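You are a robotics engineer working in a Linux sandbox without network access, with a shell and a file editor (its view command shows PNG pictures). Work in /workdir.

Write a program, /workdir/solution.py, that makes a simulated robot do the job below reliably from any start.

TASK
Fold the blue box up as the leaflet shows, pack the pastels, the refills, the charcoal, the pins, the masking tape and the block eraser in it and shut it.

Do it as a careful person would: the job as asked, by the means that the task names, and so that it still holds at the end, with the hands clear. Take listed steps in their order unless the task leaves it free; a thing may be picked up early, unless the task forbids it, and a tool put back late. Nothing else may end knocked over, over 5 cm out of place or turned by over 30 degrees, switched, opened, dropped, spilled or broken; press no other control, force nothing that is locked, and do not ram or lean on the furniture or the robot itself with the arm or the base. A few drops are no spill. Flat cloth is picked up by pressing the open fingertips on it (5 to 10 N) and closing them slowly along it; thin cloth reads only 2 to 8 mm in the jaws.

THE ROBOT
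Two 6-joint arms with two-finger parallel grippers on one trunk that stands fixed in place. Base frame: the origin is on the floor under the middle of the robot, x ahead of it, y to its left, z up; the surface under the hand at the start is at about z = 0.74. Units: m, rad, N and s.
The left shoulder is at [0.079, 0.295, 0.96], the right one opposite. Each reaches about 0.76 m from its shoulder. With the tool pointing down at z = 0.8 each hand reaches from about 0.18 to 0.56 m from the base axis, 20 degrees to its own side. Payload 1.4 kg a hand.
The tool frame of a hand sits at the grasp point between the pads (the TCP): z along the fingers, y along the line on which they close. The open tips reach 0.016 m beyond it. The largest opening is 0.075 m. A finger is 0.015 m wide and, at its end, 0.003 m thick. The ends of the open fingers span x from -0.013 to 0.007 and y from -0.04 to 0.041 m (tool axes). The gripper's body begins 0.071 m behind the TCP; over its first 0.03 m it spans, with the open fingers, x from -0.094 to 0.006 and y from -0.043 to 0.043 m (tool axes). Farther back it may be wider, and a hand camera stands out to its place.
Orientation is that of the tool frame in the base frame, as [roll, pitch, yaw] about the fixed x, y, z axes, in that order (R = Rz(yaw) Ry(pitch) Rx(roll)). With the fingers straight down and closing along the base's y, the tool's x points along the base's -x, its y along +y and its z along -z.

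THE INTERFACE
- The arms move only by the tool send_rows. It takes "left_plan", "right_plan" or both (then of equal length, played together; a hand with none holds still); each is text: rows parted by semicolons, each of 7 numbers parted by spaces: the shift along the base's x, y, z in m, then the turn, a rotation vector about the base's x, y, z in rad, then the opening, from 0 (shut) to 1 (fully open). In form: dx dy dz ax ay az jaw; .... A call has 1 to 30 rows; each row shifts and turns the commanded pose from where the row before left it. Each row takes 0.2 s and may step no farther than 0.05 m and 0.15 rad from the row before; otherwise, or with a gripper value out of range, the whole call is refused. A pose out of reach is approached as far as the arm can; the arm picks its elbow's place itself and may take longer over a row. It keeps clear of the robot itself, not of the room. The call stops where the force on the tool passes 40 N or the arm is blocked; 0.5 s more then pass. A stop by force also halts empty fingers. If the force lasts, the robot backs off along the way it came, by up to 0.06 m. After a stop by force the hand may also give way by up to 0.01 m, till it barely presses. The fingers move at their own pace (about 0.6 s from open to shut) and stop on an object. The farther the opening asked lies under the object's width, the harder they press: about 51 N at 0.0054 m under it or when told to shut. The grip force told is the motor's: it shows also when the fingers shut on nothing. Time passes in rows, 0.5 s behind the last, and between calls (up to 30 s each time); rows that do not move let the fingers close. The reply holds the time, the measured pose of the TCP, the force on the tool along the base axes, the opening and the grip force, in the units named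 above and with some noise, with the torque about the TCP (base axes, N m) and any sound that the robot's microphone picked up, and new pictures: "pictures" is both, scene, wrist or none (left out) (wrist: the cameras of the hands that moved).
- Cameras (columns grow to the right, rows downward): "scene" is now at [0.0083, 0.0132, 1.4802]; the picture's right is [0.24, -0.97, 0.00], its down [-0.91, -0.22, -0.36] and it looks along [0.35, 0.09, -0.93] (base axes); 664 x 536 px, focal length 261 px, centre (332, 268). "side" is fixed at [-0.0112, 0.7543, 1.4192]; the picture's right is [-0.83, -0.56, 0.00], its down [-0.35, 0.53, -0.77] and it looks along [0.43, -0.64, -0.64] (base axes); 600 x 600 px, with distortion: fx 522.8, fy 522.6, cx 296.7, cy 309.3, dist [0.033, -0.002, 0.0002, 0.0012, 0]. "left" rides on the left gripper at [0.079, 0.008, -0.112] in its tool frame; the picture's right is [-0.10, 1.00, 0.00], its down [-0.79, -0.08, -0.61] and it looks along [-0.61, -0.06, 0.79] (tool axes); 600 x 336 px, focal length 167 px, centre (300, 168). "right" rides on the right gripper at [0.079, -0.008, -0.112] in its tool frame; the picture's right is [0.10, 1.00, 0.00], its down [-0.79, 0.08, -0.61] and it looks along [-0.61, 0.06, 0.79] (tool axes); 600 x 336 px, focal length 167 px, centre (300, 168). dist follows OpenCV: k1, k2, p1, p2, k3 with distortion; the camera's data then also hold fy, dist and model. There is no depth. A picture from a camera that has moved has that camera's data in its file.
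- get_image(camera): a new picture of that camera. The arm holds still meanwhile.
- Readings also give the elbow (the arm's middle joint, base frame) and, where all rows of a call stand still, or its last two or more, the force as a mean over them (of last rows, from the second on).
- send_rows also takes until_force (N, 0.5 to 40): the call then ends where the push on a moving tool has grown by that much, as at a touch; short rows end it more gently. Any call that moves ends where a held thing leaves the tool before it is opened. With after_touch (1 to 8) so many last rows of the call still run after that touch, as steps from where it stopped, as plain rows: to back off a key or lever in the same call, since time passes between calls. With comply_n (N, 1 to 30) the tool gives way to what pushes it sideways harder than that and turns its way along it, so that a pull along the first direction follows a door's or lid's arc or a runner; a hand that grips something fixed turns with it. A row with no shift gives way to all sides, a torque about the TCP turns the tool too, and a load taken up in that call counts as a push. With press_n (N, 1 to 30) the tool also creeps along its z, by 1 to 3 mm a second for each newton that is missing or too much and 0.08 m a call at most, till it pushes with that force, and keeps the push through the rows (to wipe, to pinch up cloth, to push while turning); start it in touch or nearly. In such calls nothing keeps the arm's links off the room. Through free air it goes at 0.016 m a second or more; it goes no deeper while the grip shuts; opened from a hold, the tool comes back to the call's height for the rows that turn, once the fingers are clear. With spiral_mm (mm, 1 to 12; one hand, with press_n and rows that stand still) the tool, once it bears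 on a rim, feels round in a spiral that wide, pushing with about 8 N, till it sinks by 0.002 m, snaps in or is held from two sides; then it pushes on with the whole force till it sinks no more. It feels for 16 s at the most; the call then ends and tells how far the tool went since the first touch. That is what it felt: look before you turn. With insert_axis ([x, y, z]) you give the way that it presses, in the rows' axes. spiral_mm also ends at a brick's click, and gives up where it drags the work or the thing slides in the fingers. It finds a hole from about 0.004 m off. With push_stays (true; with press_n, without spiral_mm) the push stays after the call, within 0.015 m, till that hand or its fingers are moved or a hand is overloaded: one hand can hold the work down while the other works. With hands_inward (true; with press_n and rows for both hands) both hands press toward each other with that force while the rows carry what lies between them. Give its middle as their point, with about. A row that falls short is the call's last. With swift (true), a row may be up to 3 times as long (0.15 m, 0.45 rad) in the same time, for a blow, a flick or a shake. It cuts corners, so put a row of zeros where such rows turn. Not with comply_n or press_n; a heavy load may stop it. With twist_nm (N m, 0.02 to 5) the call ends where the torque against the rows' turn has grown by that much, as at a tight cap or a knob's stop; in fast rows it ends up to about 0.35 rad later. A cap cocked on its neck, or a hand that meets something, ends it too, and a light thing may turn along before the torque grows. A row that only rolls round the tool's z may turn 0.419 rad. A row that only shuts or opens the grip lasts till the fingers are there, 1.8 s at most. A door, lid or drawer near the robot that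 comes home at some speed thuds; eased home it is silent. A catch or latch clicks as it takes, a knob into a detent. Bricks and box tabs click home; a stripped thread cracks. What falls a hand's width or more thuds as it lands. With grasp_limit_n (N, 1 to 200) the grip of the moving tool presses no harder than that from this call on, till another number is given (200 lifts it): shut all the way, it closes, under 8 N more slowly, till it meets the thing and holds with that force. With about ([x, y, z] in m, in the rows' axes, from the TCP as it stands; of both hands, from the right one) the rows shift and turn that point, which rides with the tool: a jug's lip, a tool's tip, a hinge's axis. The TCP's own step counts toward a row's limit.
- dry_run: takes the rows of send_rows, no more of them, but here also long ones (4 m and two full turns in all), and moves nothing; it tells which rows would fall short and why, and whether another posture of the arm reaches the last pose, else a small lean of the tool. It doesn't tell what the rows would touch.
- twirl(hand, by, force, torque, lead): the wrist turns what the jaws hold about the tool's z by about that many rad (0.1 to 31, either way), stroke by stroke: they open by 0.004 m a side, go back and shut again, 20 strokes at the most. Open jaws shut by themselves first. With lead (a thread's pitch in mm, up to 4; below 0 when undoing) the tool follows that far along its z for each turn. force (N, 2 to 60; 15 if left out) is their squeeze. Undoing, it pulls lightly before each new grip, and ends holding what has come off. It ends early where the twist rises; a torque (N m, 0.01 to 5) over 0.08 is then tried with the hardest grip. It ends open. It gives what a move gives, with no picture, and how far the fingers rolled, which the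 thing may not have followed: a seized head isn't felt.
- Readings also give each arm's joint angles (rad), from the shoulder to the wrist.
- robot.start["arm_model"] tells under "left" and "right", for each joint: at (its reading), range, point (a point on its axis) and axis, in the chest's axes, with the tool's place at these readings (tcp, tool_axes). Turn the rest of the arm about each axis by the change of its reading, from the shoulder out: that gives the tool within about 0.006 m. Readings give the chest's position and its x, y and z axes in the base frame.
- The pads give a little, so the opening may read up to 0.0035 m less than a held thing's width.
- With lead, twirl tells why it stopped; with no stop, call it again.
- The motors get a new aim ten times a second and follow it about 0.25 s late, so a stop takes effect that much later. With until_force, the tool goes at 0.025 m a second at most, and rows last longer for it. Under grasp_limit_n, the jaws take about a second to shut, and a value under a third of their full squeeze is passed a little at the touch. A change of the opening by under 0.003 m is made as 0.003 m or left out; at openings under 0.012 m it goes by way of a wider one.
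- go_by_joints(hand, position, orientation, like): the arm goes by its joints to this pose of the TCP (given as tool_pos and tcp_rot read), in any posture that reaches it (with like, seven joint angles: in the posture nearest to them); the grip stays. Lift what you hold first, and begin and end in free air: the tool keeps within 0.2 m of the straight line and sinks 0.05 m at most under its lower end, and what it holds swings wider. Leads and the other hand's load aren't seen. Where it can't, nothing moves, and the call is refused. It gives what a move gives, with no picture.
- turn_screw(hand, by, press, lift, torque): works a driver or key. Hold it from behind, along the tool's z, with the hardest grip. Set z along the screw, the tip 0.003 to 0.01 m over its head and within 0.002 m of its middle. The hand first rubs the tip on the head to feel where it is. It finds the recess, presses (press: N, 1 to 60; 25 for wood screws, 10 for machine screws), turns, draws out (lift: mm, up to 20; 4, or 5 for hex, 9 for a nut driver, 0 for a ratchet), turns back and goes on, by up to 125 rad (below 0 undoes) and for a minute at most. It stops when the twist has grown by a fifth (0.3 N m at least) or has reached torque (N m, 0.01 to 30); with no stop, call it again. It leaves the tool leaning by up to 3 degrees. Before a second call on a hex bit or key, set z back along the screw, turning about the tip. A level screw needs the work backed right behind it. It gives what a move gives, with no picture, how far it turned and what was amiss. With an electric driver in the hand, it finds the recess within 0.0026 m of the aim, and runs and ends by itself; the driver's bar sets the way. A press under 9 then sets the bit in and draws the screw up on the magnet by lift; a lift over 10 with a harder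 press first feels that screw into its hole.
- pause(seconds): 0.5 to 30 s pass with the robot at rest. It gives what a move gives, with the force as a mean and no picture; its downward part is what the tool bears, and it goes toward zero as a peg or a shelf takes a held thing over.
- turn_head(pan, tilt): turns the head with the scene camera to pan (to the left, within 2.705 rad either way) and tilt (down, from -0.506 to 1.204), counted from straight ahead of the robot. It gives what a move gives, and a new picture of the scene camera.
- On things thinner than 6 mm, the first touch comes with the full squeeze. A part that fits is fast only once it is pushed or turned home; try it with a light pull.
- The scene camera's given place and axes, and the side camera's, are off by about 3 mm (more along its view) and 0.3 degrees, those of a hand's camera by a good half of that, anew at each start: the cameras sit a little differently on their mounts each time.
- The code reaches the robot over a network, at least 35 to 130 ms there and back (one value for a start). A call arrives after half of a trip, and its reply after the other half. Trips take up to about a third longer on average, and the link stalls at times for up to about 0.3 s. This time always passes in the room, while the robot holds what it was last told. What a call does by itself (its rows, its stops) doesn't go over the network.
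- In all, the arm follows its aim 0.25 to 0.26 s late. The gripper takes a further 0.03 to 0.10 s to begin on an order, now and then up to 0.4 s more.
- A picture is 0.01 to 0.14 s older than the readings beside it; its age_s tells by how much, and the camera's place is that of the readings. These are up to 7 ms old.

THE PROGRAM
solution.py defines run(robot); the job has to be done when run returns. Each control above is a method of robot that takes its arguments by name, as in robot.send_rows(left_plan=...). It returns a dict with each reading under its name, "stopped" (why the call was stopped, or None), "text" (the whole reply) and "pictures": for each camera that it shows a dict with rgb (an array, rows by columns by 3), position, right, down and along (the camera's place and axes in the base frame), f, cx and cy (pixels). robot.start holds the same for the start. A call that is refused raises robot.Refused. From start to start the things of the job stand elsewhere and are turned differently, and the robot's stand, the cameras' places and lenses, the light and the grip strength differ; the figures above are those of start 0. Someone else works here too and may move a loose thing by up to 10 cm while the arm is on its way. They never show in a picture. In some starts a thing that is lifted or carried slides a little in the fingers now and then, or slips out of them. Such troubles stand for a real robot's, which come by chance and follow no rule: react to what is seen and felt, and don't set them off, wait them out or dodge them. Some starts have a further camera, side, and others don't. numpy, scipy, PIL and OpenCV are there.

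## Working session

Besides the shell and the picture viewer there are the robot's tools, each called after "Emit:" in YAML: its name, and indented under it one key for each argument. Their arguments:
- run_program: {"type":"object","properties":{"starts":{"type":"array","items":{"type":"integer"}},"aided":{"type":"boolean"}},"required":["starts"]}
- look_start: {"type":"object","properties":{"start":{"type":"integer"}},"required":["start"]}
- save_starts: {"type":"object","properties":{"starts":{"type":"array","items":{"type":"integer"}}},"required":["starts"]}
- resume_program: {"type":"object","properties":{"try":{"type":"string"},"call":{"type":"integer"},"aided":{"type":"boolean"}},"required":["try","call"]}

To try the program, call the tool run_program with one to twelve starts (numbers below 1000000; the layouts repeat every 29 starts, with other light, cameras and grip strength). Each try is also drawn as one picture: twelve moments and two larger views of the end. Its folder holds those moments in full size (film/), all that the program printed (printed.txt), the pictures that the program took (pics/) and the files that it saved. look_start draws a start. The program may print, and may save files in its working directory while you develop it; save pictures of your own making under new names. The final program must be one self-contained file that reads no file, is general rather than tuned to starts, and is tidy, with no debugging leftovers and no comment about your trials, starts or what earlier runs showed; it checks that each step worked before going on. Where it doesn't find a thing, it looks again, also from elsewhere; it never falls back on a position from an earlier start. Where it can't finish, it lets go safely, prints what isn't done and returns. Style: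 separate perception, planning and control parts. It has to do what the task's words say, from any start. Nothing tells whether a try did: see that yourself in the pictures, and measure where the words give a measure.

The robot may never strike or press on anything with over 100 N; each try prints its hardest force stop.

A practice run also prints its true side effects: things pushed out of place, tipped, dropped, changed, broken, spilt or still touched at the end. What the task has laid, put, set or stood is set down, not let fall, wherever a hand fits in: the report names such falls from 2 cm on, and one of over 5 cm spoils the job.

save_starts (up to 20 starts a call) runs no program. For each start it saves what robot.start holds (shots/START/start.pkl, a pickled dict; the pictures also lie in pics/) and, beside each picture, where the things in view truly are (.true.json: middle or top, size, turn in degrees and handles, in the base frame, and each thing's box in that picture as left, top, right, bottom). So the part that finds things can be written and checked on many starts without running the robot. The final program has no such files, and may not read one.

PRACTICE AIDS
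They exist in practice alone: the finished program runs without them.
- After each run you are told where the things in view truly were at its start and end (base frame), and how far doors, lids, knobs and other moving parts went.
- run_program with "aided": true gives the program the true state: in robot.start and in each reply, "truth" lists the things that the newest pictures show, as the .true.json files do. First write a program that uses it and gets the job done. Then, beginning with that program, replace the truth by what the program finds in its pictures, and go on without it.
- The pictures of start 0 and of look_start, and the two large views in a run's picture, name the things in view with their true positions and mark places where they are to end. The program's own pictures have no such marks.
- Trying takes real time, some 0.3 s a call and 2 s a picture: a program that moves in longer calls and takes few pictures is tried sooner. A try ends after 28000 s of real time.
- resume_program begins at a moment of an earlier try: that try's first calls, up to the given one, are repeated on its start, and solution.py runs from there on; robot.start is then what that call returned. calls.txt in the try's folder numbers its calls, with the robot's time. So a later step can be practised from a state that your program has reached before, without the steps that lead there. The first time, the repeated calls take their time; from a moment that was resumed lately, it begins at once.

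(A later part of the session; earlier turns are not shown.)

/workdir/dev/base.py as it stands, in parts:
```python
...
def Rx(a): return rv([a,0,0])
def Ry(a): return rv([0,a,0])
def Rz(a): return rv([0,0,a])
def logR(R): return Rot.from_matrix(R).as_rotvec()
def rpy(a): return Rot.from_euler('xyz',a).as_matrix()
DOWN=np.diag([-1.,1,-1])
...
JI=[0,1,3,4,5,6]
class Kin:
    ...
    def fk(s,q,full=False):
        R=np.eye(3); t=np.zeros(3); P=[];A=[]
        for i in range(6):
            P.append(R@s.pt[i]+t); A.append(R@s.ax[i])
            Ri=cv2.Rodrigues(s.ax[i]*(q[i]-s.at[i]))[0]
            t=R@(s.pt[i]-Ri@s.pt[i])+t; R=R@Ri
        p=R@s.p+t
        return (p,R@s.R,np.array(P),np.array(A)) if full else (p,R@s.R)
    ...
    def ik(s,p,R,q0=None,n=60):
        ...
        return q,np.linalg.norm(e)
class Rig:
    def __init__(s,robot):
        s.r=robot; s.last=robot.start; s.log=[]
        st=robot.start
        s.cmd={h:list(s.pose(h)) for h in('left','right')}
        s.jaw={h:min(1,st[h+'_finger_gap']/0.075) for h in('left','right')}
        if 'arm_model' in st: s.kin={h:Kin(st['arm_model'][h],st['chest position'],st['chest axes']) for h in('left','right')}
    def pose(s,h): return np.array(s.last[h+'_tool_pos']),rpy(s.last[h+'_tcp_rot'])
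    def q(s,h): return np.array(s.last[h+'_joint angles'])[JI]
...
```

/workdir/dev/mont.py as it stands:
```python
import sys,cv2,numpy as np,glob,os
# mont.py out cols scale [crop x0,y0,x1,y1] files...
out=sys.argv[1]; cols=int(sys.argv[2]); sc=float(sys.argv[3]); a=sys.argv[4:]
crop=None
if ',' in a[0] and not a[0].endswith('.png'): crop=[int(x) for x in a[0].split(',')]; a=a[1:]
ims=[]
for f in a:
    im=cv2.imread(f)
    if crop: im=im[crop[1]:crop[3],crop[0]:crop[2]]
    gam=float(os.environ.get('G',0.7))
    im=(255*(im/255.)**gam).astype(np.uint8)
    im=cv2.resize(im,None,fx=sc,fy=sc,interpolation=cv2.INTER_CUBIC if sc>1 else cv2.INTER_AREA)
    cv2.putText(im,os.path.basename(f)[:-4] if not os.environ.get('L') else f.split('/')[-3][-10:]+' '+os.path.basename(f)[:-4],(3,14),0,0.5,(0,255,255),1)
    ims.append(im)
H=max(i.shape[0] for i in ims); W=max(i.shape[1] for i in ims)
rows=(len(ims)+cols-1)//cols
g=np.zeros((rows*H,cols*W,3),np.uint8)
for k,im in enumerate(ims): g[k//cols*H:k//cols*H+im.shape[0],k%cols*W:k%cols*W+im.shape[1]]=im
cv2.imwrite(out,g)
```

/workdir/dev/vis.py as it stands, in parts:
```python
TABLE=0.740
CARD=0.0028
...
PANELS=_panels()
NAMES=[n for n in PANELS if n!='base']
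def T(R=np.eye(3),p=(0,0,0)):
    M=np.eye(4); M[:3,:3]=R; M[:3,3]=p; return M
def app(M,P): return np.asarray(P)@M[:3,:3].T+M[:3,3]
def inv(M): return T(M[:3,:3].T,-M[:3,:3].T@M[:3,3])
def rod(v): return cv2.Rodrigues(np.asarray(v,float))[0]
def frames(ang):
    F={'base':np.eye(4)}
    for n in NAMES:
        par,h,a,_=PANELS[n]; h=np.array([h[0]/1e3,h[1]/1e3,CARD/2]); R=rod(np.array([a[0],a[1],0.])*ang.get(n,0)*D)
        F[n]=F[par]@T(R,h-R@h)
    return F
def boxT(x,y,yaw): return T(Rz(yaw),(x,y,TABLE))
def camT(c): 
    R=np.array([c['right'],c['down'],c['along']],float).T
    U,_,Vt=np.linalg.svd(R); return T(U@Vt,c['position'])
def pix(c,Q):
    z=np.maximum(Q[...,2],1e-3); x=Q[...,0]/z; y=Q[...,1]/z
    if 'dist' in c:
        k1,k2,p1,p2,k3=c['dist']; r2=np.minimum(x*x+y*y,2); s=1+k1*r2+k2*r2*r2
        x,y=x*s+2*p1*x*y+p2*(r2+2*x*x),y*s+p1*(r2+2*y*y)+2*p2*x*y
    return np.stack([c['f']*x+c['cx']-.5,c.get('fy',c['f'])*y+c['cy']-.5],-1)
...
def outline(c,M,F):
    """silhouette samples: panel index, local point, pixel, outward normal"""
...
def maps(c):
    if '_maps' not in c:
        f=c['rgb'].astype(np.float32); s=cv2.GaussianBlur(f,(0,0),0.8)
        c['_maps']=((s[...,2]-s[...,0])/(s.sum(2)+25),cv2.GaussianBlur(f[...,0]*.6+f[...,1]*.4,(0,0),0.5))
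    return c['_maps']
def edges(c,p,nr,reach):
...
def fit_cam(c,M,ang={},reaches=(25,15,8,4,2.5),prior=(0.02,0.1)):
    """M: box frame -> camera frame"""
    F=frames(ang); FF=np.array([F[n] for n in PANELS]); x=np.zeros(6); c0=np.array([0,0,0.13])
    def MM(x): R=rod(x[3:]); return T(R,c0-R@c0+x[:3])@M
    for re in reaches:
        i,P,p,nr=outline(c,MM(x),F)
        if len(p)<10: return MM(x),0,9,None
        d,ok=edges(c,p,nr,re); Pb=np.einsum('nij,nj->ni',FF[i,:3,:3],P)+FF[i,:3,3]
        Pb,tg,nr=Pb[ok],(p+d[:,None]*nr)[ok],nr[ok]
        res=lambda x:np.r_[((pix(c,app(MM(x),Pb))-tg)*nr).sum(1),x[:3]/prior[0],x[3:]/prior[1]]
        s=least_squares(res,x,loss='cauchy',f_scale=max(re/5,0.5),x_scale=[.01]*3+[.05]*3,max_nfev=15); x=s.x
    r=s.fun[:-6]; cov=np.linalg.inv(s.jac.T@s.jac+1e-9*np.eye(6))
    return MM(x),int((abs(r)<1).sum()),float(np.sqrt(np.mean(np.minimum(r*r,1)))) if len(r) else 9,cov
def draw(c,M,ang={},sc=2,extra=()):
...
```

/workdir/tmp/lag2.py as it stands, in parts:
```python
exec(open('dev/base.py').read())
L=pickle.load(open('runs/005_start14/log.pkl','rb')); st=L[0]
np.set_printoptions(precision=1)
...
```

View /workdir/tmp/a.png

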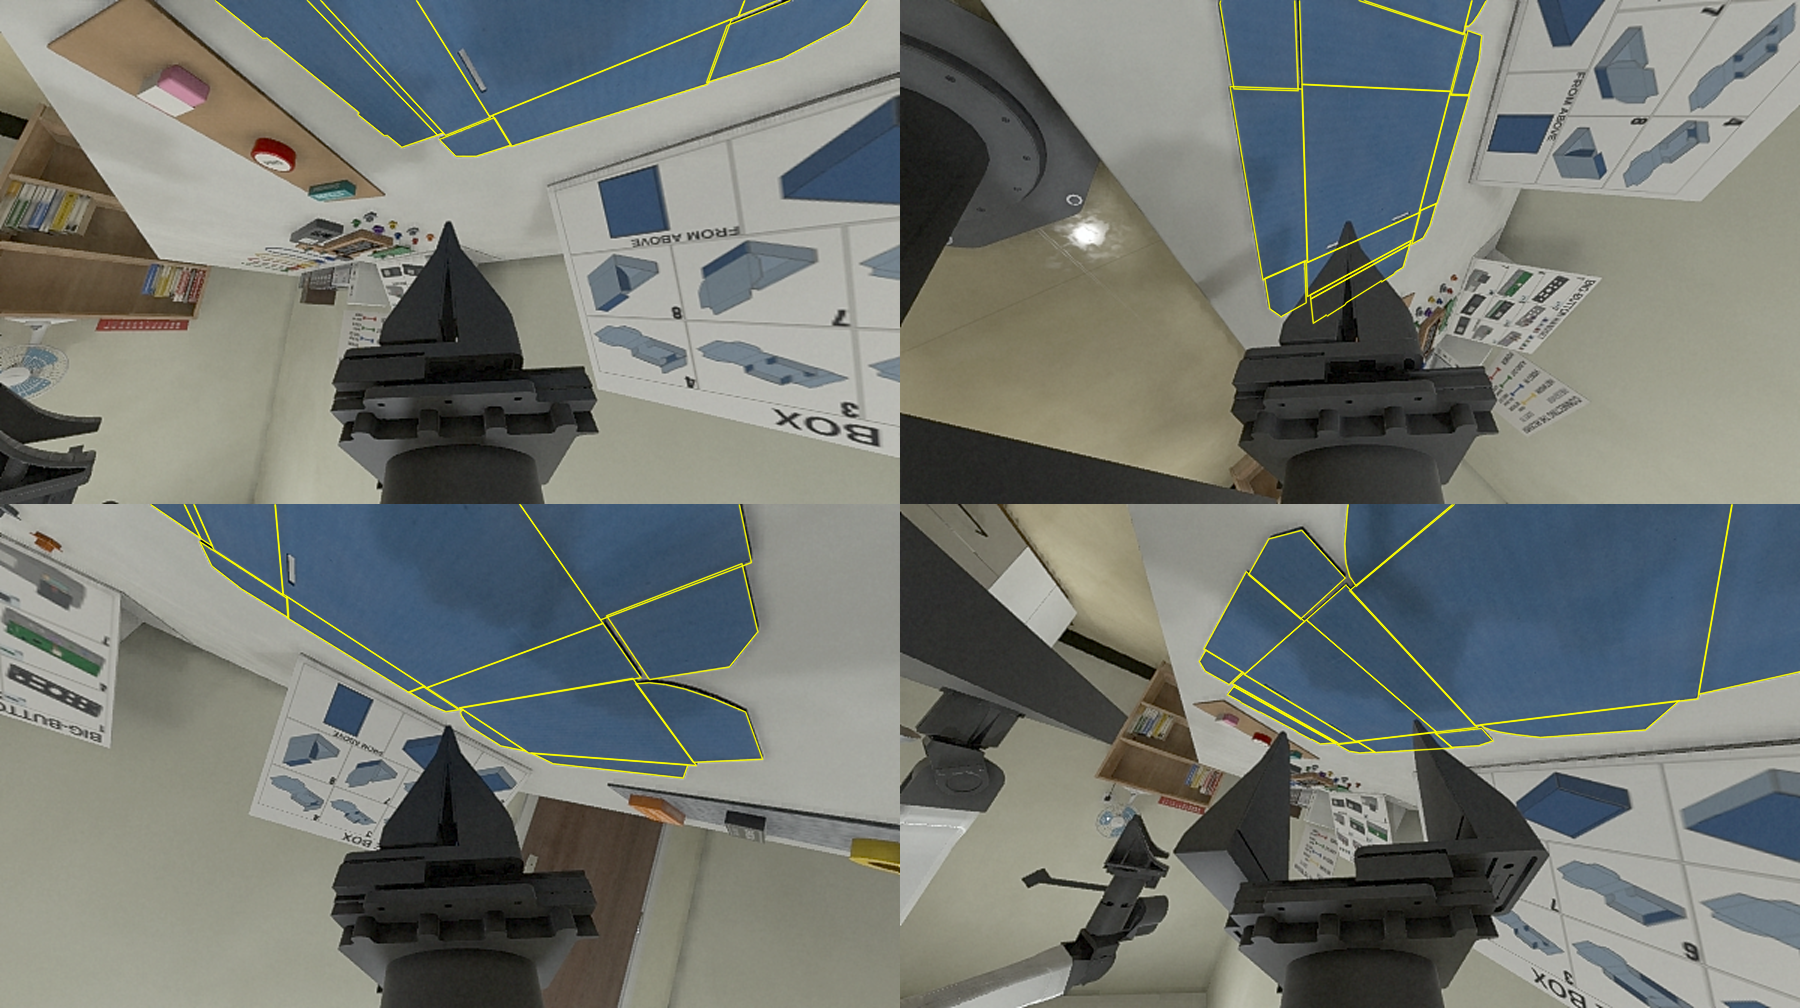

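```bash
cd /workdir; python3 - <<'EOF'
s=open('dev/base.py').read(); open('dev/base0.py','w').write(s); open('dev/base.py','w').write(s[:s.index('class Rig:')])
EOF
cat > dev/est.py <<'EOF'
HANDS=('left','right')
def sk(v): return np.array([[0,-v[2],v[1]],[v[2],0,-v[0]],[-v[1],v[0],0]])
def tw(R,o,p):
    M=np.zeros((6,6)); M[:3,:3]=M[3:,3:]=R; M[:3,3:]=-sk(p-o)@R; return M
def twistT(z,o): R=rod(z[3:]); return T(R,o+z[:3]-R@o)
MASS=np.array([1.47,0.98,0.47,0.4,0.7])
class Cal:
    """Gaussian belief on how hands and cameras deviate from their readings."""
    SD=np.r_[[7,7,7,35,25,45],[1.2]*12,[0.6]*6,[2]*6,[6,6,2.5],[8,11,8],[1.0]*3,[2.5]*3]*1e-3
    MU=np.r_[[0]*18,[0,.5,.2,.2,.1,0],[0,.8,0,2.8,2.5,0],[0,0,0],[0,-15,0],[0]*6]*1e-3
    NH=len(SD)
    def __init__(s,kin):
        s.kin=kin; n=s.NH
        s.sl={'left':slice(0,n),'right':slice(n,2*n),'scene':slice(2*n,2*n+6),'side':slice(2*n+6,2*n+12)}
        cam=[.003,.003,.005,.005,.005,.005]
        s.mu=np.r_[s.MU,s.MU,np.zeros(12)]; s.P=np.diag(np.r_[s.SD,s.SD,cam,cam]**2)
    def feats(s,h,q,camera=False):
        p,R,P,A=s.kin[h].fk(q,True); J=np.vstack([np.cross(A,p-P).T,A.T])
        com=np.array([(P[1]+P[2])/2,(P[2]+P[3])/2,P[3],P[5],p+R@[-0.044,0,-0.09]])
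        g=np.array([0]+[np.cross(MASS[j-1:]@(com[j-1:]-P[j]),[0,0,-9.81])@A[j] for j in range(1,6)])
        mount=tw(R,p+R@[0.079,0,-0.112],p)*camera
        return np.c_[J,J*np.sin(2*q),J*np.cos(2*q),J*g,J*np.tanh(g/0.1),np.eye(6)[:,:3],tw(np.eye(3),P[0],p)[:,3:],mount],J
    def true(s,h,q):
        p,R=s.kin[h].fk(q); z=s.feats(h,q)[0]@s.mu[s.sl[h]]
        return T(rod(z[3:])@R,p+z[:3])
    def joints(s,h,W,q):
        for _ in range(3):
            z=s.feats(h,q)[0]@s.mu[s.sl[h]]; q0=q
            q,e=s.kin[h].ik(W[:3,3]-z[:3],rod(-z[3:])@W[:3,:3],q)
            if abs(q-q0).max()<0.02: break
        return q,e
    def view(s,name,c,q=None,loose=1):
        Phi=np.zeros((6,len(s.mu)))
        if name in HANDS:
            Phi[:,s.sl[name]],J=s.feats(name,q,True); o=s.kin[name].fk(q)[0]
            N=(J@J.T*0.0016**2+np.diag([1e-4]*3+[1.2e-3]*3)**2)*loose**2
        else: Phi[:,s.sl[name]]=np.eye(6); o=np.array(c['position']); N=np.eye(6)*1e-9
        return dict(name=name,c=c,Phi=Phi,N=N,o=o,C0=camT(c),C=twistT(Phi@s.mu,o)@camT(c))
    def prior(s,views):
        Phi=np.vstack([v['Phi'] for v in views]); S=Phi@s.P@Phi.T
        for k,v in enumerate(views): S[6*k:6*k+6,6*k:6*k+6]+=v['N']
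        return Phi,Phi@s.mu,S
    def update(s,views,z,Sz):
        Phi,m,S=s.prior(views); G=s.P@Phi.T@np.linalg.inv(S)
        s.mu=s.mu+G@(z-m); s.P=s.P-G@(S-Sz)@G.T
PAN=list(PANELS)
def _anc(n): return [] if n=='base' else [n]+_anc(PANELS[n][0])
ANC=np.array([[m in _anc(n) for m in NAMES] for n in PAN])
class Box:
    def __init__(s,x,y,yaw): s.B=boxT(x,y,yaw); s.ang={n:0. for n in NAMES}
    def yaw(s): return np.arctan2(s.B[1,0],s.B[0,0])
    def text(s): return 'box %.1f %.1f %.1f '%(s.B[0,3]*1e3,s.B[1,3]*1e3,s.yaw()/D)+' '.join('%s=%.0f'%kv for kv in s.ang.items() if abs(kv[1])>=1)
def fit_box(cal,views,box,move=0.01,free={},reaches=(12,6,3,2),learn=True,tilt=1e-4):
    Phi,m,S=cal.prior(views); nz=len(m); n=nz+6+len(NAMES)
    sd=np.r_[move,move,tilt*0.1+1e-4,tilt,tilt,move*6,[free.get(k,0.3)*D for k in NAMES]]
    H0=np.zeros((n,n)); H0[:nz,:nz]=np.linalg.inv(S); H0[nz:,nz:]=np.diag(sd**-2)
    x0=np.r_[m,np.zeros(6),[box.ang[k]*D for k in NAMES]]; x=x0.copy(); B0=boxT(*box.B[:2,3],box.yaw())
    def state(x):
        B=twistT(x[nz:nz+6],B0[:3,3])@B0; ang=dict(zip(NAMES,x[nz+6:]/D)); F=frames(ang)
        return B,ang,F,[twistT(x[6*k:6*k+6],v['o'])@v['C0'] for k,v in enumerate(views)]
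    for re in reaches:
        B,ang,F,Cs=state(x); M=[]
        for v,C in zip(views,Cs):
            r=re if v['name'] in HANDS else max(re*0.5,2)
            i,P,p,nr=outline(v['c'],inv(C)@B,F)
            d,ok=edges(v['c'],p,nr,r) if len(p) else (np.zeros(0),np.zeros(0,bool))
            M.append((i[ok],P[ok],(p+d[:,None]*nr)[ok],nr[ok],max(r/5,0.5))); v['all']=len(p)
        for it in range(5):
            B,ang,F,Cs=state(x); FF=np.array([B@F[k] for k in PAN]); H=H0.copy(); gr=H0@(x0-x)
            hp=np.array([app(B@F[k],[PANELS[k][1][0]/1e3,PANELS[k][1][1]/1e3,CARD/2]) for k in NAMES])
            ha=np.array([(B@F[k])[:3,:3]@[*PANELS[k][2],0] for k in NAMES])
            for k,(v,C,(i,P,tg,nr,fs)) in enumerate(zip(views,Cs,M)):
                X=np.einsum('nij,nj->ni',FF[i,:3,:3],P)+FF[i,:3,3]; Q=app(inv(C),X)
                r=((tg-pix(v['c'],Q))*nr).sum(1); f=v['c']['f']/Q[:,2]
                G=np.c_[nr*f[:,None],-f*(nr*Q[:,:2]).sum(1)/Q[:,2]]@C[:3,:3].T
                J=np.zeros((len(r),n)); J[:,6*k:6*k+6]=-np.c_[G,np.cross(X-v['o']-x[6*k:6*k+3],G)]
                J[:,nz:nz+6]=np.c_[G,np.cross(X-B[:3,3],G)]
                J[:,nz+6:]=(np.cross(X,G)@ha.T-G@np.cross(ha,hp).T*-1*-1*-1*-1*-1*-1*1 if False else np.einsum('nkj,nj->nk',np.cross(ha,X[:,None]-hp),G))*ANC[i]
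                w=1/(1+(r/fs)**2)/0.45**2; H+=J.T@(J*w[:,None]); gr+=J.T@(w*r)
                v['n']=int((abs(r)<0.8).sum()); v['m']=len(r); v['C']=C
            x=x+np.linalg.solve(H,gr)
    box.B,box.ang,_,Cs=state(x); cov=np.linalg.inv(H); box.sd=dict(zip(NAMES,np.sqrt(np.diag(cov))[nz+6:]/D))
    for v,C in zip(views,Cs): v['C']=C
    if learn: cal.update(views,x[:nz],cov[:nz,:nz])
    return x
def topview(c,C,xs,ys,z):
    X,Y=np.meshgrid(xs,ys,indexing='ij'); Q=app(inv(C),np.stack([X,Y,0*X+z],-1)); return pix(c,Q).astype(np.float32)
def find_blank(v):
    res=0.004; xs=np.arange(-0.1,1.0,res); ys=np.arange(-0.8,0.8,res); g=topview(v['c'],v['C'],xs,ys,TABLE)
    b=(cv2.remap(maps(v['c'])[0],g[...,0],g[...,1],cv2.INTER_LINEAR)>0.13).astype(np.float32); best=(-9,); r=90
    for yaw in np.arange(-90,91,3)*D:
        t=np.zeros((2*r+1,2*r+1),np.uint8)
        for _,_,_,poly in PANELS.values():
            P=(np.array(poly)/1e3@Rz(yaw)[:2,:2].T)/res+r; cv2.fillPoly(t,[np.round(P[:,::-1]*16).astype(np.int32)],1,shift=4)
        t=(2.*t-cv2.dilate(t,np.ones((9,9),np.uint8))).astype(np.float32)
        sc=cv2.matchTemplate(b,t,cv2.TM_CCORR)/(t>0).sum(); i,j=np.unravel_index(sc.argmax(),sc.shape)
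        if sc[i,j]>best[0]: best=(sc[i,j],xs[i+r],ys[j+r],yaw)
    return best
EOF
python3 - <<'EOF'
s=open('/workdir/dev/est.py').read()
s=s.replace("(np.cross(X,G)@ha.T-G@np.cross(ha,hp).T*-1*-1*-1*-1*-1*-1*1 if False else np.einsum('nkj,nj->nk',np.cross(ha,X[:,None]-hp),G))","np.einsum('nkj,nj->nk',np.cross(ha,X[:,None]-hp),G)")
open('/workdir/dev/est.py','w').write(s)
EOF
cat > dev/rig.py <<'EOF'
PLAY=np.array([1.2,4.8,3.3,14,11.5,10.5])*1e-3
class Arm:
    def __init__(s,kin,h,r):
        s.kin=kin; s.h=h; s.read(r); s.qd=s.q.copy(); s.qc=s.q.copy(); s.qm=s.q.copy(); s.bias=np.zeros(6); s.jaw=min(1,s.gap/0.075); s.goal=None
    def read(s,r):
        h=s.h; s.q=s.kin.ik(np.array(r[h+'_tool_pos']),rpy(r[h+'_tcp_rot']),np.array(r[h+'_joint angles'])[JI])[0]
        s.gap=r[h+'_finger_gap']; s.F=np.array(r.get(h+'_mean force',r[h+'_ft_force'])); s.grip=r[h+'_grip_force']
    def row(s,qd,jaw):
        d=qd-s.qm; qc=np.where(abs(d)>3e-4,qd+s.bias+PLAY*np.clip(d/0.0015,-1,1),s.qc)
        qc=np.clip(qc,s.kin.rng[:,0]+0.002,s.kin.rng[:,1]-0.002)
        p0,R0=s.kin.fk(s.qc); p1,R1=s.kin.fk(qc)
        s.qc=qc; s.qd=qd; s.qm=np.clip(s.qm,qc-s.bias-PLAY,qc-s.bias+PLAY); s.jaw=jaw
        return np.r_[p1-p0,logR(R1@R0.T),jaw]
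def lerp(A,B,t): return T(rod(logR(B[:3,:3]@A[:3,:3].T)*t)@A[:3,:3],A[:3,3]+(B[:3,3]-A[:3,3])*t)
class Rig:
    def __init__(s,robot):
        s.r=robot; st=robot.start; s.log=[]; s.n=0; s.t=0; s.npic=0
        s.kin={h:Kin(st['arm_model'][h],st['chest position'],st['chest axes']) for h in HANDS}
        s.arm={h:Arm(s.kin[h],h,st) for h in HANDS}; s.cal=Cal(s.kin); s.box=None
    def pose(s,h): return s.cal.true(h,s.arm[h].q)
    def aim(s,h): a=s.arm[h]; return s.cal.true(h,a.qd) if a.goal is None else a.goal
    def took(s,r):
        s.n+=1; s.t=r.get('time_s',s.t)
        if 'left_tool_pos' in r:
            for a in s.arm.values(): a.read(r)
        for k,v in r.items():
            if 'sound' in k or 'heard' in k: print('   SOUND',s.n,k,v)
        return r
    def go(s,left=None,right=None,step=0.035,ang=0.11,hold=0,free=(),**kw):
        """paths: pose | (pose,jaw) | list of these"""
        W={h:[x if isinstance(x,tuple) else (x,None) for x in (w if isinstance(w,list) else [w])] for h,w in(('left',left),('right',right)) if w is not None}
        rows={h:[] for h in W}
        for i in range(max(len(w) for w in W.values())):
            seg={}; k=1
            for h,w in W.items():
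                G,j=w[min(i,len(w)-1)]; A=s.aim(h); G=A if G is None else G; seg[h]=(A,G,s.arm[h].jaw if j is None else j)
                k=max(k,int(np.ceil(max(np.linalg.norm(G[:3,3]-A[:3,3])/step,np.linalg.norm(logR(G[:3,:3]@A[:3,:3].T))/ang)-1e-6)))
            for h,(A,G,j) in seg.items():
                a=s.arm[h]; j0=a.jaw; a.goal=G
                for t in np.arange(1,k+1)/k:
                    q,e=s.cal.joints(h,lerp(A,G,t),a.qd)
                    if e>1e-3: print('   IK short',h,'%.4f'%e,q)
                    rows[h].append(a.row(q,j0+(j-j0)*t))
        return s.send(rows,hold,free,**kw)
    def send(s,rows,hold=0,free=(),**kw):
        for h in rows: rows[h]+=[np.r_[np.zeros(6),s.arm[h].jaw]]*hold
        R2={h:[] for h in rows}
        for rr in zip(*rows.values()):
            k=int(np.ceil(max(max(np.linalg.norm(r[:3])/0.0495,np.linalg.norm(r[3:6])/0.149,1e-3) for r in rr)))
            for h,r in zip(rows,rr): R2[h]+=[np.r_[r[:6]/k,r[6]]]*k
        for a in range(0,len(next(iter(R2.values()))),30):
            r=s.took(s.r.send_rows(**{h+'_plan':'; '.join(' '.join('%.5f'%x for x in row) for row in rr[a:a+30]) for h,rr in R2.items()},**kw))
            short=[v for k,v in r.items() if 'out of reach' in k]
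            if r['stopped'] or short:
                print('   STOP',s.n,(r['stopped'] or '')[:150],short)
                for h in rows: b=s.arm[h]; b.qd=b.q.copy(); b.qc=b.q.copy(); b.qm=b.q.copy(); b.goal=None
                return False
        for h in rows:
            if free is True or h in free: a=s.arm[h]; a.bias+=0.7*(a.qm-a.q); a.qm=a.q.copy()
        return True
    def swing(s,left=None,right=None,step=0.09):
        """joint-space move through free air"""
        W={h:(w if isinstance(w,tuple) else (w,s.arm[h].jaw)) for h,w in(('left',left),('right',right)) if w is not None}; Q={}
        for h,(G,j) in W.items():
            Q[h],e=s.cal.joints(h,G,s.kin[h].seed(G)); s.arm[h].goal=G
            if e>1e-3: print('   IK short swing',h,'%.4f'%e,Q[h])
        k=max(1,int(np.ceil(max(abs(Q[h]-s.arm[h].qd).max() for h in W)/step))); rows={}
        for h in W: a=s.arm[h]; q0=a.qd.copy(); rows[h]=[a.row(q0+(Q[h]-q0)*t,W[h][1]) for t in np.arange(1,k+1)/k]
        return s.send(rows,2)
    def err(s,h): A=s.aim(h); P=s.pose(h); return app(P,TIP)-app(A,TIP)
    def settle(s,*hs,tol=0.0012,n=3):
        for h in hs: a=s.arm[h]; a.bias+=0.7*(a.qm-a.q); a.qm=a.q.copy()
        for _ in range(n):
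            bad=[h for h in hs if np.linalg.norm(s.err(h))>tol]
            if not bad: break
            s.go(**{h:s.aim(h) for h in bad},hold=1,free=True)
    def shoot(s,cams,loose=1):
        out=[]
        for n in cams:
            r=s.took(s.r.get_image(camera=n)); s.truth={t['name']:t for t in r.get('truth',[])}
            out.append(s.cal.view(n,r['pictures'][n],s.arm[n].q if n in HANDS else None,loose))
        return out
    def see(s,cams,tag='',loose=1,**kw):
        V=s.shoot(cams,loose); pre=(s.box.B.copy(),dict(s.box.ang),s.cal.mu.copy(),s.cal.P.copy()); fit_box(s.cal,V,s.box,**kw)
        print('#%d'%s.n,tag,s.box.text(),[(v['name'][:2],v['n'],v['m'],v['all']) for v in V])
        s.log.append(dict(n=s.n,tag=tag,V=[{k:(x if k!='c' else {a:b for a,b in x.items() if a[0]!='_'}) for k,x in v.items()} for v in V],pre=pre,B=s.box.B,ang=dict(s.box.ang),truth=s.truth,q={h:s.arm[h].q for h in HANDS},gap={h:s.arm[h].gap for h in HANDS}))
        return V
    def snap(s,cams,tag=''):
        V=s.shoot(cams); print('#%d'%s.n,tag,'TRUTH',' '.join('%s=%.0f'%(k[9:],t['now']) for k,t in s.truth.items() if 'now' in t and abs(t['now'])>0.7),s.truth.get('blue box',{}).get('centre'),s.truth.get('blue box',{}).get('yaw'),s.truth.get('blue box',{}).get('tilt'))
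        s.log.append(dict(n=s.n,tag=tag,V=V,B=s.box.B,ang=dict(s.box.ang),truth=s.truth,q={h:s.arm[h].q for h in HANDS},gap={h:s.arm[h].gap for h in HANDS}))
    def show(s,tag,*hs):
        for h in hs or HANDS:
            a=s.arm[h]; Bi=inv(s.box.B); print('#%d'%s.n,tag,h[0],'tip',np.round(app(Bi@s.pose(h),TIP)*1e3,1),'err',np.round(Bi[:3,:3]@s.err(h)*1e3,1),'F',np.round(Bi[:3,:3]@a.F,1),'gap %.1f grip %.0f'%(a.gap*1e3,a.grip))
    def mark(s,name):
        r,l=s.r,s.log; s.r=None; s.log=[]; pickle.dump(dumpable(s),open('state_%s.pkl'%name,'wb')); s.r,s.log=r,l; print('MARK',name,'call',s.n,'t %.0f'%s.t)
    def save(s): pickle.dump(s.log,open('log.pkl','wb'))
def dumpable(o):
    if type(o).__name__ in('Rig','Arm','Kin','Cal','Box'): return ('@',type(o).__name__,dumpable(o.__dict__))
    if isinstance(o,dict): return {k:dumpable(v) for k,v in o.items()}
    return o
def revive(o):
    if isinstance(o,tuple) and len(o)==3 and isinstance(o[0],str) and o[0]=='@':
        x=object.__new__(globals()[o[1]]); x.__dict__.update(revive(o[2])); return x
    if isinstance(o,dict): return {k:revive(v) for k,v in o.items()}
    return o
def resume(robot,path):
    g=revive(pickle.load(open(path,'rb'))); g.r=robot; return g
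def _seed(s,G):
    w=app(G,[-0.044,0,-0.167])-s.pt[0]; az=np.arctan2(w[1],w[0]); a0=np.arctan2(*(s.pt[3]-s.pt[0])[1::-1])
    return np.array([s.at[0]+(az-a0)*s.ax[0][2],0.7,1.5,0.6,1.57,0.])
Kin.seed=_seed
TIP=np.array([-0.003,0,0.016])
SGN={'left':1,'right':-1}
def hand(p,yaw=0,tilt=0,roll=0,spin=0,at=TIP):
    """fingers lean by tilt toward heading yaw; at = tool point put on p (mm)"""
    R=Rz(yaw*D)@Ry(-tilt*D)@Rx(roll*D)@Rz(spin*D)@DOWN; return T(R,np.array(p)/1e3-R@at)
PARK={h:T(DOWN,[0.25,0.45*SGN[h],1.0]) for h in HANDS}
def begin(robot):
    g=Rig(robot)
    g.swing(**{h:(PARK[h],1) for h in HANDS}); g.took(robot.turn_head(pan=0,tilt=1.1))
    v=g.shoot(['scene'])[0]; sc,x,y,yaw=find_blank(v); g.box=Box(x,y,yaw); g.see(['scene'],'blank %.2f'%sc)
    for k,(u,v,z,tilt,spin) in enumerate([(-20,110,120,15,0),(-60,90,80,30,40),(10,120,70,20,-35)]):
        G={}
        for h in HANDS:
            p=app(g.box.B,np.array([u,40+v*SGN[h]*1.2,z])/1e3); az=np.arctan2(p[1]-0.3*SGN[h],p[0]-0.06)/D
            G[h]=hand(p*1e3,az,tilt,0,-spin*SGN[h])
        g.swing(**G); g.see(['left','right'],'cal',move=1e-4,reaches=(25,15,8,4,2) if k==0 else (8,4,2))
    return g
EOF
cat > dev/e4.py <<'EOF'
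def run(robot):
    g=begin(robot)
    try:
        g.mark('cal'); B=g.box.B
        try: print(open('/workdir/dev/mont.py').read()[:20])
        except Exception as e: print(e)
        for tilt,roll,jaw in[(0,0,0),(-10,0,0),(15,0,0),(30,0,0),(42,0,0),(15,30,0),(15,-30,0),(15,-50,0)]:
            W=lambda z:{h:(B@hand([-30,40+SGN[h]*110,z],-55*SGN[h],tilt,roll*SGN[h]),jaw) for h in HANDS}
            g.go(**W(20),hold=2); g.settle(*HANDS); g.see(['left','right'],'up',move=1e-4,reaches=(4,2)); g.go(**W(10),hold=2); g.settle(*HANDS); g.show('pre %d %d'%(tilt,roll))
            g.go(**W(-1.5),step=0.004,hold=2); g.show('touch')
            V=g.see(['left','right'],'touch',move=1e-4,reaches=(4,2),loose=3,learn=False)
            for v in V:
                h=v['name']; Wt=v['C']@inv(twistT(v['Phi']@g.cal.mu,v['o'])@v['C0'])@g.pose(h); print('     vis tip',np.round(app(inv(B)@Wt,TIP)*1e3,1))
            g.go(**W(25))
    finally: g.save()
EOF
cat > dev/mk.sh <<'EOF'
cd /workdir; cat dev/base.py dev/vis.py dev/est.py dev/rig.py "$@" > solution.py; python3 -m py_compile solution.py
EOF
bash dev/mk.sh dev/e4.py
```

```text
(no output)
```

Emit:
run_program:
  starts: [22]

```text
start 22: the program ran to its end; ended at 102 s after 109 calls; force stops 1, the hardest at 40 N; side effects: postbox lid is still touched; picture: runs/006_start22/film.png
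truly, at the start (base frame, m): blue box middle [0.435, -0.014, 0.741], turned -5.0 degrees; pastels middle [0.509, 0.404, 0.753], turned -108.0 degrees; blue box inside top [0.435, -0.012, 0.743], turned -5.0 degrees; refills middle [0.446, -0.318, 0.753], turned -82.0 degrees; charcoal middle [0.588, 0.373, 0.753], turned -118.0 degrees; pins middle [0.531, -0.312, 0.753], turned -92.0 degrees; masking tape middle [0.667, 0.341, 0.754], turned -109.0 degrees; block eraser middle [0.616, -0.306, 0.753], turned -83.0 degrees; cork pad middle [0.531, -0.312, 0.742], turned -86.0 degrees; blue box lid flap middle [0.462, 0.263, 0.741], turned to 0.0 degrees (shut 90.0, open 0.0); rocker button middle [0.58, -0.43, 0.748], turned -90.0 degrees; square button middle [0.58, -0.485, 0.748], turned -90.0 degrees; blue box left lid wing middle [0.344, 0.189, 0.741], turned to 0.0 degrees (shut 90.0, open 0.0); blue box inner wall middle [0.421, -0.164, 0.741], turned to 0.0 degrees (shut 90.0, open 0.0); handset back shell middle [0.553, -0.64, 0.75], turned -90.0 degrees; blue box wall top middle [0.424, -0.138, 0.741], turned to -0.0 degrees (shut 90.0, open 0.0)
truly, at the end (base frame, m): blue box middle [0.453, -0.022, 0.742], turned -6.0 degrees; pastels middle [0.509, 0.404, 0.753], turned -108.0 degrees; blue box inside top [0.453, -0.02, 0.743], turned -6.0 degrees; refills middle [0.446, -0.318, 0.753], turned -82.0 degrees; charcoal middle [0.588, 0.373, 0.753], turned -118.0 degrees; pins middle [0.531, -0.312, 0.753], turned -92.0 degrees; masking tape middle [0.667, 0.341, 0.754], turned -109.0 degrees; block eraser middle [0.616, -0.306, 0.753], turned -83.0 degrees; blue box lid middle [0.473, 0.168, 0.741], turned to 0.1 degrees (shut 90.0, open 0.0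); blue box front wall middle [0.443, -0.119, 0.742], turned to -0.0 degrees (shut 90.0, open 0.0); blue box back wall middle [0.463, 0.076, 0.741], turned to -0.1 degrees (shut 90.0, open 0.0); blue box wall top middle [0.44, -0.146, 0.742], turned to 0.0 degrees (shut 90.0, open 0.0); blue box inner wall middle [0.438, -0.172, 0.742], turned to 0.0 degrees (shut 90.0, open 0.0); blue box right lid wing middle [0.582, 0.159, 0.742], turned to 0.7 degrees (shut 90.0, open 0.0); blue box left front ear middle [0.324, -0.109, 0.742], turned to 0.0 degrees (shut 90.0, open 0.0); blue box right back ear middle [0.582, 0.063, 0.742], turned to 0.2 degrees (shut 90.0, open 0.0)
truly, parts that move: blue box lid flap turns from 90 (shut) to 0 (open) degrees: 0 at the start, 0 to 0 on the way, 0 at the end; blue box left lid wing turns from 90 (shut) to 0 (open) degrees: 0 at the start, 0 to 0.4 on the way, 0.4 at the end; blue box inner wall turns from 90 (shut) to 0 (open) degrees: 0 at the start, 0 to 0 on the way, 0 at the end; blue box wall top turns from 90 (shut) to 0 (open) degrees: -0 at the start, -0 to -0 on the way, 0 at the end; blue box lid turns from 90 (shut) to 0 (open) degrees: 0 at the start, 0 to 0.2 on the way, 0.1 at the end; blue box left front ear turns from 90 (shut) to 0 (open) degrees: -0 at the start, -0 to 0.1 on the way, 0 at the end; blue box front wall turns from 90 (shut) to 0 (open) degrees: -0 at the start, -0 to 0.1 on the way, -0 at the end; blue box back wall turns from 90 (shut) to 0 (open) degrees: -0 at the start, -0.2 to -0 on the way, -0.1 at the end
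9 -2.9 11.6] gap 0.0 grip 41
#97 touch box 438.9 -14.9 -5.3  [('le', 150, 150, 254), ('ri', 205, 209, 320)]
     vis tip [-29.1 148.2   5.1]
     vis tip [-31.1 -71.8   6.8]
   IK short left 0.0421 [ 0.2045  1.3674  0.6454  1.5359  0.9046 -1.1105]
   IK short left 0.1354 [ 0.1936  1.4019  0.5812  1.5329  0.874  -1.1811]
   IK short left 0.1354 [ 0.1935  1.4018  0.5816  1.5331  0.8739 -1.1812]
   IK short left 0.1354 [ 0.1935  1.4018  0.5816  1.5331  0.8739 -1.1812]
   IK short left 0.1354 [ 0.1935  1.4018  0.5816  1.5331  0.8739 -1.1812]
#104 up box 438.9 -14.9 -5.3 far=-1 [('le', 176, 181, 250), ('ri', 142, 142, 298)]
   IK short left 0.0725 [ 0.1949  1.6377  0.1732  1.5359  0.8754 -1.1863]
   STOP 105 stopped in row 4 (left hand): the force on the tool passed its limit at 40 N (the readings are from after the stop); the commanded pose is now the mea []
#105 pre 15 -50 l tip [ 26.4 134.8   3.5] err [0. 0. 0.] F [-12.3   7.   32.6] gap 0.0 grip 0
#105 pre 15 -50 r tip [-30.8 -69.8  11.6] err [0. 0. 0.] F [-8.2 -1.6  1.5] gap 0.0 grip 41
   IK short left 0.0131 [ 0.1915  1.4853  0.4194  1.5359  0.8202 -1.1197]
   IK short left 0.0305 [ 0.1913  1.5225  0.3492  1.5359  0.8233 -1.1266]
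   IK short left 0.0490 [ 0.1911  1.5627  0.2691  1.5359  0.8263 -1.132 ]
   IK short left 0.0404 [ 0.1913  1.586   0.2345  1.5359  0.8303 -1.1386]
   IK short left 0.0784 [ 0.192   1.4785  0.4416  1.5359  0.8355 -1.1421]
   IK short left 0.0543 [ 0.1911  1.6685  0.0809  1.5359  0.8372 -1.1504]
   IK short left 0.0897 [ 0.1929  1.4374  0.5385  1.5359  0.8448 -1.1511]
   IK short left 0.0939 [ 0.1932  1.4397  0.545   1.5359  0.8492 -1.1558]
   IK short left 0.0566 [ 0.1938  1.6682  0.1094  1.5359  0.8542 -1.1617]
   IK short left 0.1096 [ 0.1924  1.4668  0.5067  1.5359  0.8551 -1.1711]
   IK short left 0.0338 [ 0.1931  1.6039  0.2775  1.5359  0.8602 -1.1762]
   IK short left 0.0491 [ 0.1948  1.6416  0.2041  1.5359  0.8675 -1.1765]
   IK short left 0.0726 [ 0.1949  1.6923  0.0911  1.5359  0.8716 -1.1805]
   IK short left 0.0478 [ 0.1941  1.6447  0.2262  1.5359  0.8735 -1.19  ]
#106 touch l tip [ 43.8 123.4  -8. ] err [ 74.2 -26.4  -6.5] F [-2.5  2.5 32.1] gap 0.0 grip 0
#106 touch r tip [-26.2 -68.    4.6] err [4.3 2.2 6.1] F [-7.1 -2.1  7.1] gap 0.0 grip 42
#108 touch box 439.0 -14.9 -5.3 far=-1 [('le', 136, 140, 246), ('ri', 121, 126, 294)]
     vis tip [ 43.9 122.2   1. ]
     vis tip [-29.7 -65.8   7.3]
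   IK short left 0.0908 [ 0.1944  1.6119  0.145   1.5359  0.8745 -1.1871]
```

```bash
cd /workdir; grep -v "IK short" runs/006_start22/printed.txt | cut -c1-130 | grep -v " up box\|touch box" | head -60; grep STOP runs/006_start22/printed.txt
```

```text
#4 blank 0.95 box 438.5 -15.1 -5.3  [('sc', 347, 347, 349)]
#7 cal box 438.5 -15.1 -5.3  [('le', 272, 273, 309), ('ri', 245, 246, 311)]
#10 cal box 438.5 -15.1 -5.3  [('le', 225, 225, 280), ('ri', 230, 236, 298)]
#13 cal box 438.5 -15.1 -5.3  [('le', 177, 178, 193), ('ri', 182, 182, 201)]
MARK cal call 13 t 14
import sys,cv2,numpy
#23 pre 0 0 l tip [-31.8 149.4  10.4] err [-1.8 -0.6  0.5] F [-5.4  2.   1.5] gap 0.0 grip 42
#23 pre 0 0 r tip [-33.5 -70.1  10.3] err [-3.5 -0.1  0.3] F [-5.  -3.5  1.4] gap 0.0 grip 41
#24 touch l tip [-28.8 151.7   1.5] err [1.2 1.7 3. ] F [ 2.9 -2.4  8.4] gap 0.0 grip 43
#24 touch r tip [-28.4 -70.3   3.1] err [ 1.6 -0.3  4.6] F [-3.6 -2.2 10. ] gap 0.0 grip 41
     vis tip [-29.1 149.5   2.3]
     vis tip [-29.2 -68.4   4.3]
   STOP 28 stopped in row 2 (left hand): the arm was blocked (arm near the other arm); the commanded pose is now the measured one 
   STOP 31 stopped in row 2 (left hand): the arm was blocked (arm near the other arm); the commanded pose is now the measured one 
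#31 pre -10 0 l tip [-32.  152.6  23.7] err [0. 0. 0.] F [ 5.3 -1.8 -2.4] gap 0.0 grip 42
#31 pre -10 0 r tip [-27.8 -68.4  26.8] err [0. 0. 0.] F [ 5.7  5.  -3.2] gap 0.0 grip 42
   STOP 32 stopped in row 5 (left hand): the arm was blocked (arm near the other arm); the commanded pose is now the measured one 
#32 touch l tip [-31.8 153.6  17.3] err [0. 0. 0.] F [ 6.3 -3.4 -1.7] gap 0.0 grip 42
#32 touch r tip [-24.8 -67.7  21. ] err [0. 0. 0.] F [ 4.9  5.9 -1.9] gap 0.0 grip 42
     vis tip [-31.6 153.5  16.6]
     vis tip [-24.7 -68.1  20.4]
   STOP 35  ['row 1 (row 1: the arm would meet the other arm; short by 0.005 m and 0.07 rad)', 'row 1 (row 1: the arm would meet t
#45 pre 15 0 l tip [-29.4 150.   10.9] err [ 0.6 -0.   0.9] F [ 0.2  0.2 -2.9] gap 0.0 grip 42
#45 pre 15 0 r tip [-32.5 -68.7  10.1] err [-2.5  1.3  0.1] F [ 1.6  1.6 -2.8] gap 0.0 grip 42
#46 touch l tip [-33.2 149.8   2.5] err [-3.2 -0.2  4. ] F [-4.4  2.2 16.5] gap 0.0 grip 42
#46 touch r tip [-29.2 -71.1   4.2] err [ 0.8 -1.1  5.7] F [-1.1  0.4 15.5] gap 0.0 grip 42
     vis tip [-31.8 150.7   4.7]
     vis tip [-30.2 -69.    6.6]
#59 pre 30 0 l tip [-32.8 149.7   7.8] err [-2.8 -0.3 -2.2] F [1.9 1.1 0.5] gap 0.0 grip 42
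#59 pre 30 0 r tip [-29.1 -68.8  10.4] err [0.9 1.3 0.4] F [ 2.7  0.8 -1.2] gap 0.0 grip 42
#60 touch l tip [-31.9 150.5   4.1] err [-1.9  0.5  5.6] F [-9.9  4.4 23.5] gap 0.0 grip 43
#60 touch r tip [-30.3 -69.1   4.1] err [-0.3  0.9  5.6] F [-10.   -9.8  30.8] gap 0.0 grip 42
     vis tip [-31.3 151.    6.9]
     vis tip [-28.8 -69.4   8.7]
#73 pre 42 0 l tip [-32.5 151.    9. ] err [-2.4  1.  -1. ] F [ 4.4 -0.4 -3.5] gap 0.0 grip 42
#73 pre 42 0 r tip [-29.5 -69.1  10.1] err [0.5 0.9 0.1] F [-1.5 -1.3  5.8] gap 0.0 grip 42
#74 touch l tip [-32.1 147.2   5.1] err [-2.  -2.8  6.6] F [-12.2  11.9  30.9] gap 0.0 grip 43
#74 touch r tip [-27.9 -66.9   6.9] err [2.1 3.1 8.4] F [-11.3 -12.5  32.7] gap 0.0 grip 42
     vis tip [-33.3 146.1   8.2]
     vis tip [-30.5 -69.5  10.2]
   STOP 78  ['row 7 (row 7: the arm would meet the other arm; short by 0.001 m and 0.07 rad)']
   STOP 81 stopped in row 1 (left hand): the arm was blocked (arm near the other arm); the commanded pose is now the measured one 
#81 pre 15 30 l tip [-31.4 150.   19.9] err [0. 0. 0.] F [ 2.7 -2.  -2.3] gap 0.0 grip 42
#81 pre 15 30 r tip [-30.2 -69.7  18.7] err [0. 0. 0.] F [ 1.6  3.4 -2.1] gap 0.0 grip 42
   STOP 82 stopped in row 2 (left hand): the arm was blocked (arm near the other arm); the commanded pose is now the measured one 
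#82 touch l tip [-31.4 150.   19.8] err [0. 0. 0.] F [ 0.6  0.8 -0.6] gap 0.0 grip 42
#82 touch r tip [-30.1 -69.8  18.5] err [0. 0. 0.] F [ 0.6  0.9 -1.2] gap 0.0 grip 42
     vis tip [-32.5 149.3  19.1]
     vis tip [-32.1 -71.9  16.9]
   STOP 85  ['row 1 (row 1: the arm would meet the other arm; short by 0.005 m and 0.087 rad)', 'row 1 (row 1: the arm would meet 
#94 pre 15 -30 l tip [-30.7 150.7  10.4] err [-0.4  0.8  0.4] F [-2.2 -0.   1.5] gap 0.0 grip 42
#94 pre 15 -30 r tip [-31.  -70.1  10.8] err [-0.6  0.1  0.8] F [-3.1 -0.8  1. ] gap 0.0 grip 41
#95 touch l tip [-30.1 148.5   3.6] err [ 0.1 -1.4  5.1] F [1.6 1.  8.1] gap 0.0 grip 42
#95 touch r tip [-31.8 -69.5   4.4] err [-1.4  0.6  5.8] F [ 1.9 -2.9 11.6] gap 0.0 grip 41
     vis tip [-29.1 148.2   5.1]
     vis tip [-31.1 -71.8   6.8]
   STOP 105 stopped in row 4 (left hand): the force on the tool passed its limit at 40 N (the readings are from after the stop); t
#105 pre 15 -50 l tip [ 26.4 134.8   3.5] err [0. 0. 0.] F [-12.3   7.   32.6] gap 0.0 grip 0
#105 pre 15 -50 r tip [-30.8 -69.8  11.6] err [0. 0. 0.] F [-8.2 -1.6  1.5] gap 0.0 grip 41
#106 touch l tip [ 43.8 123.4  -8. ] err [ 74.2 -26.4  -6.5] F [-2.5  2.5 32.1] gap 0.0 grip 0
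   STOP 28 stopped in row 2 (left hand): the arm was blocked (arm near the other arm); the commanded pose is now the measured one []
   STOP 31 stopped in row 2 (left hand): the arm was blocked (arm near the other arm); the commanded pose is now the measured one []
   STOP 32 stopped in row 5 (left hand): the arm was blocked (arm near the other arm); the commanded pose is now the measured one []
   STOP 35  ['row 1 (row 1: the arm would meet the other arm; short by 0.005 m and 0.07 rad)', 'row 1 (row 1: the arm would meet the other arm; short by 0.004 m and 0.07 rad)']
   STOP 78  ['row 7 (row 7: the arm would meet the other arm; short by 0.001 m and 0.07 rad)']
   STOP 81 stopped in row 1 (left hand): the arm was blocked (arm near the other arm); the commanded pose is now the measured one ['row 1 (row 1: the arm would meet the other arm; short by 0.007 m and 0.052 rad)', 'row 1 (row 1: the arm would meet the other arm; short by 0.007 m and 0.035 rad)']
   STOP 82 stopped in row 2 (left hand): the arm was blocked (arm near the other arm); the commanded pose is now the measured one []
   STOP 85  ['row 1 (row 1: the arm would meet the other arm; short by 0.005 m and 0.087 rad)', 'row 1 (row 1: the arm would meet the other arm; short by 0.005 m and 0.07 rad)']
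   STOP 105 stopped in row 4 (left hand): the force on the tool passed its limit at 40 N (the readings are from after the stop); the commanded pose is now the mea []
```

```bash
cd /workdir; cat > dev/view.py <<'EOF'
# view.py run cols scale sel...   (shows logged views cropped about the box)
import sys,os,glob
for f in('base','vis','est'): exec(open(f'/workdir/dev/{f}.py').read())
run=sorted(glob.glob('/workdir/runs/*'+sys.argv[1]+'*'))[-1]; cols=int(sys.argv[2]); size=int(sys.argv[3]); cams=sys.argv[4].split(','); sel=sys.argv[5:]
L=pickle.load(open(run+'/log.pkl','rb')); ims=[]
def want(r):
    if not sel: return True
    for s in sel:
        if s[0].isdigit():
            a,b=(s.split('-')+[s])[:2]
            if int(a)<=r['n']<=int(b): return True
        elif r['tag'].startswith(s): return True
for r in L:
    if not want(r): continue
    for v in r['V']:
        if v['name'] not in cams: continue
        c=v['c']; M=inv(v['C'])@r['B']; sc=3
        im=draw(c,M,r['ang'],sc) if os.environ.get('O') else cv2.resize((255*(c['rgb'][...,::-1]/255.)**0.65).astype(np.uint8),None,fx=sc,fy=sc,interpolation=cv2.INTER_CUBIC)
        if v['name'] in HANDS: im=im[0:240*sc,120*sc:480*sc] if not os.environ.get('F') else im[:300*sc,75*sc:525*sc]
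        else:
            ctr=np.array(eval(os.environ.get('C','0,30,30')))/1e3; Q=app(M,ctr); p=pix(c,Q); w=float(os.environ.get('W',0.22))*c['f']/Q[2]
            im=cv2.getRectSubPix(im,(int(2*w*sc),int(w*sc*4/3)),tuple(map(float,p*sc)))
        im=cv2.resize(im,(size,size*2//3),interpolation=cv2.INTER_AREA if im.shape[1]>size else cv2.INTER_CUBIC)
        cv2.putText(im,'%d %s'%(r['n'],r['tag']),(3,14),0,0.5,(0,0,255),1,cv2.LINE_AA); ims.append(im)
while len(ims)%cols: ims.append(0*ims[0])
cv2.imwrite('/workdir/tmp/a.png',np.vstack([np.hstack(ims[i:i+cols]) for i in range(0,len(ims),cols)])); print(run,len(ims))
EOF
cat > dev/e5.py <<'EOF'
def run(robot):
    g=begin(robot)
    try:
        B=g.box.B; CO=np.array([0.006,0,0.0165])
        H=lambda z:(B@hand([-20,60,z],-70,35,at=CO),0)
        F=lambda u,z,roll=-25:(B@hand([u,-20,z],90,20,roll,at=CO+[0,0.0375,0]),1)
        g.go(left=H(30),right=F(-152,30)); g.go(left=H(10),right=F(-152,10),hold=2); g.settle(*HANDS); g.see(['left','right'],'up',move=1e-4,reaches=(4,2))
        g.go(left=H(-4),right=F(-152,0),step=0.005,hold=1); g.show('down')
        g.go(right=F(-138,0.5),step=0.005,hold=1); g.show('push'); g.snap(['side','right'],'push')
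        for a in(5,10,20,35,50,70,90,110,130):
            r=41 if a<30 else 32
            g.go(right=F(-96.4-r*np.cos(a*D),1+r*np.sin(a*D)),step=0.005); g.show('arc%d'%a,'right'); g.snap(['side','right'],'arc%d'%a)
            if a in(50,90,130):
                g.go(right=F(-96.4-r*np.cos(min(a,90)*D)-25,8+r*np.sin(a*D)*0.3),step=0.01); g.snap(['side','right'],'rel%d'%a)
        g.took(robot.pause(seconds=20)); g.snap(['side','right'],'wait')
    finally: g.save()
EOF
bash dev/mk.sh dev/e5.py
```

```text
(no output)
```

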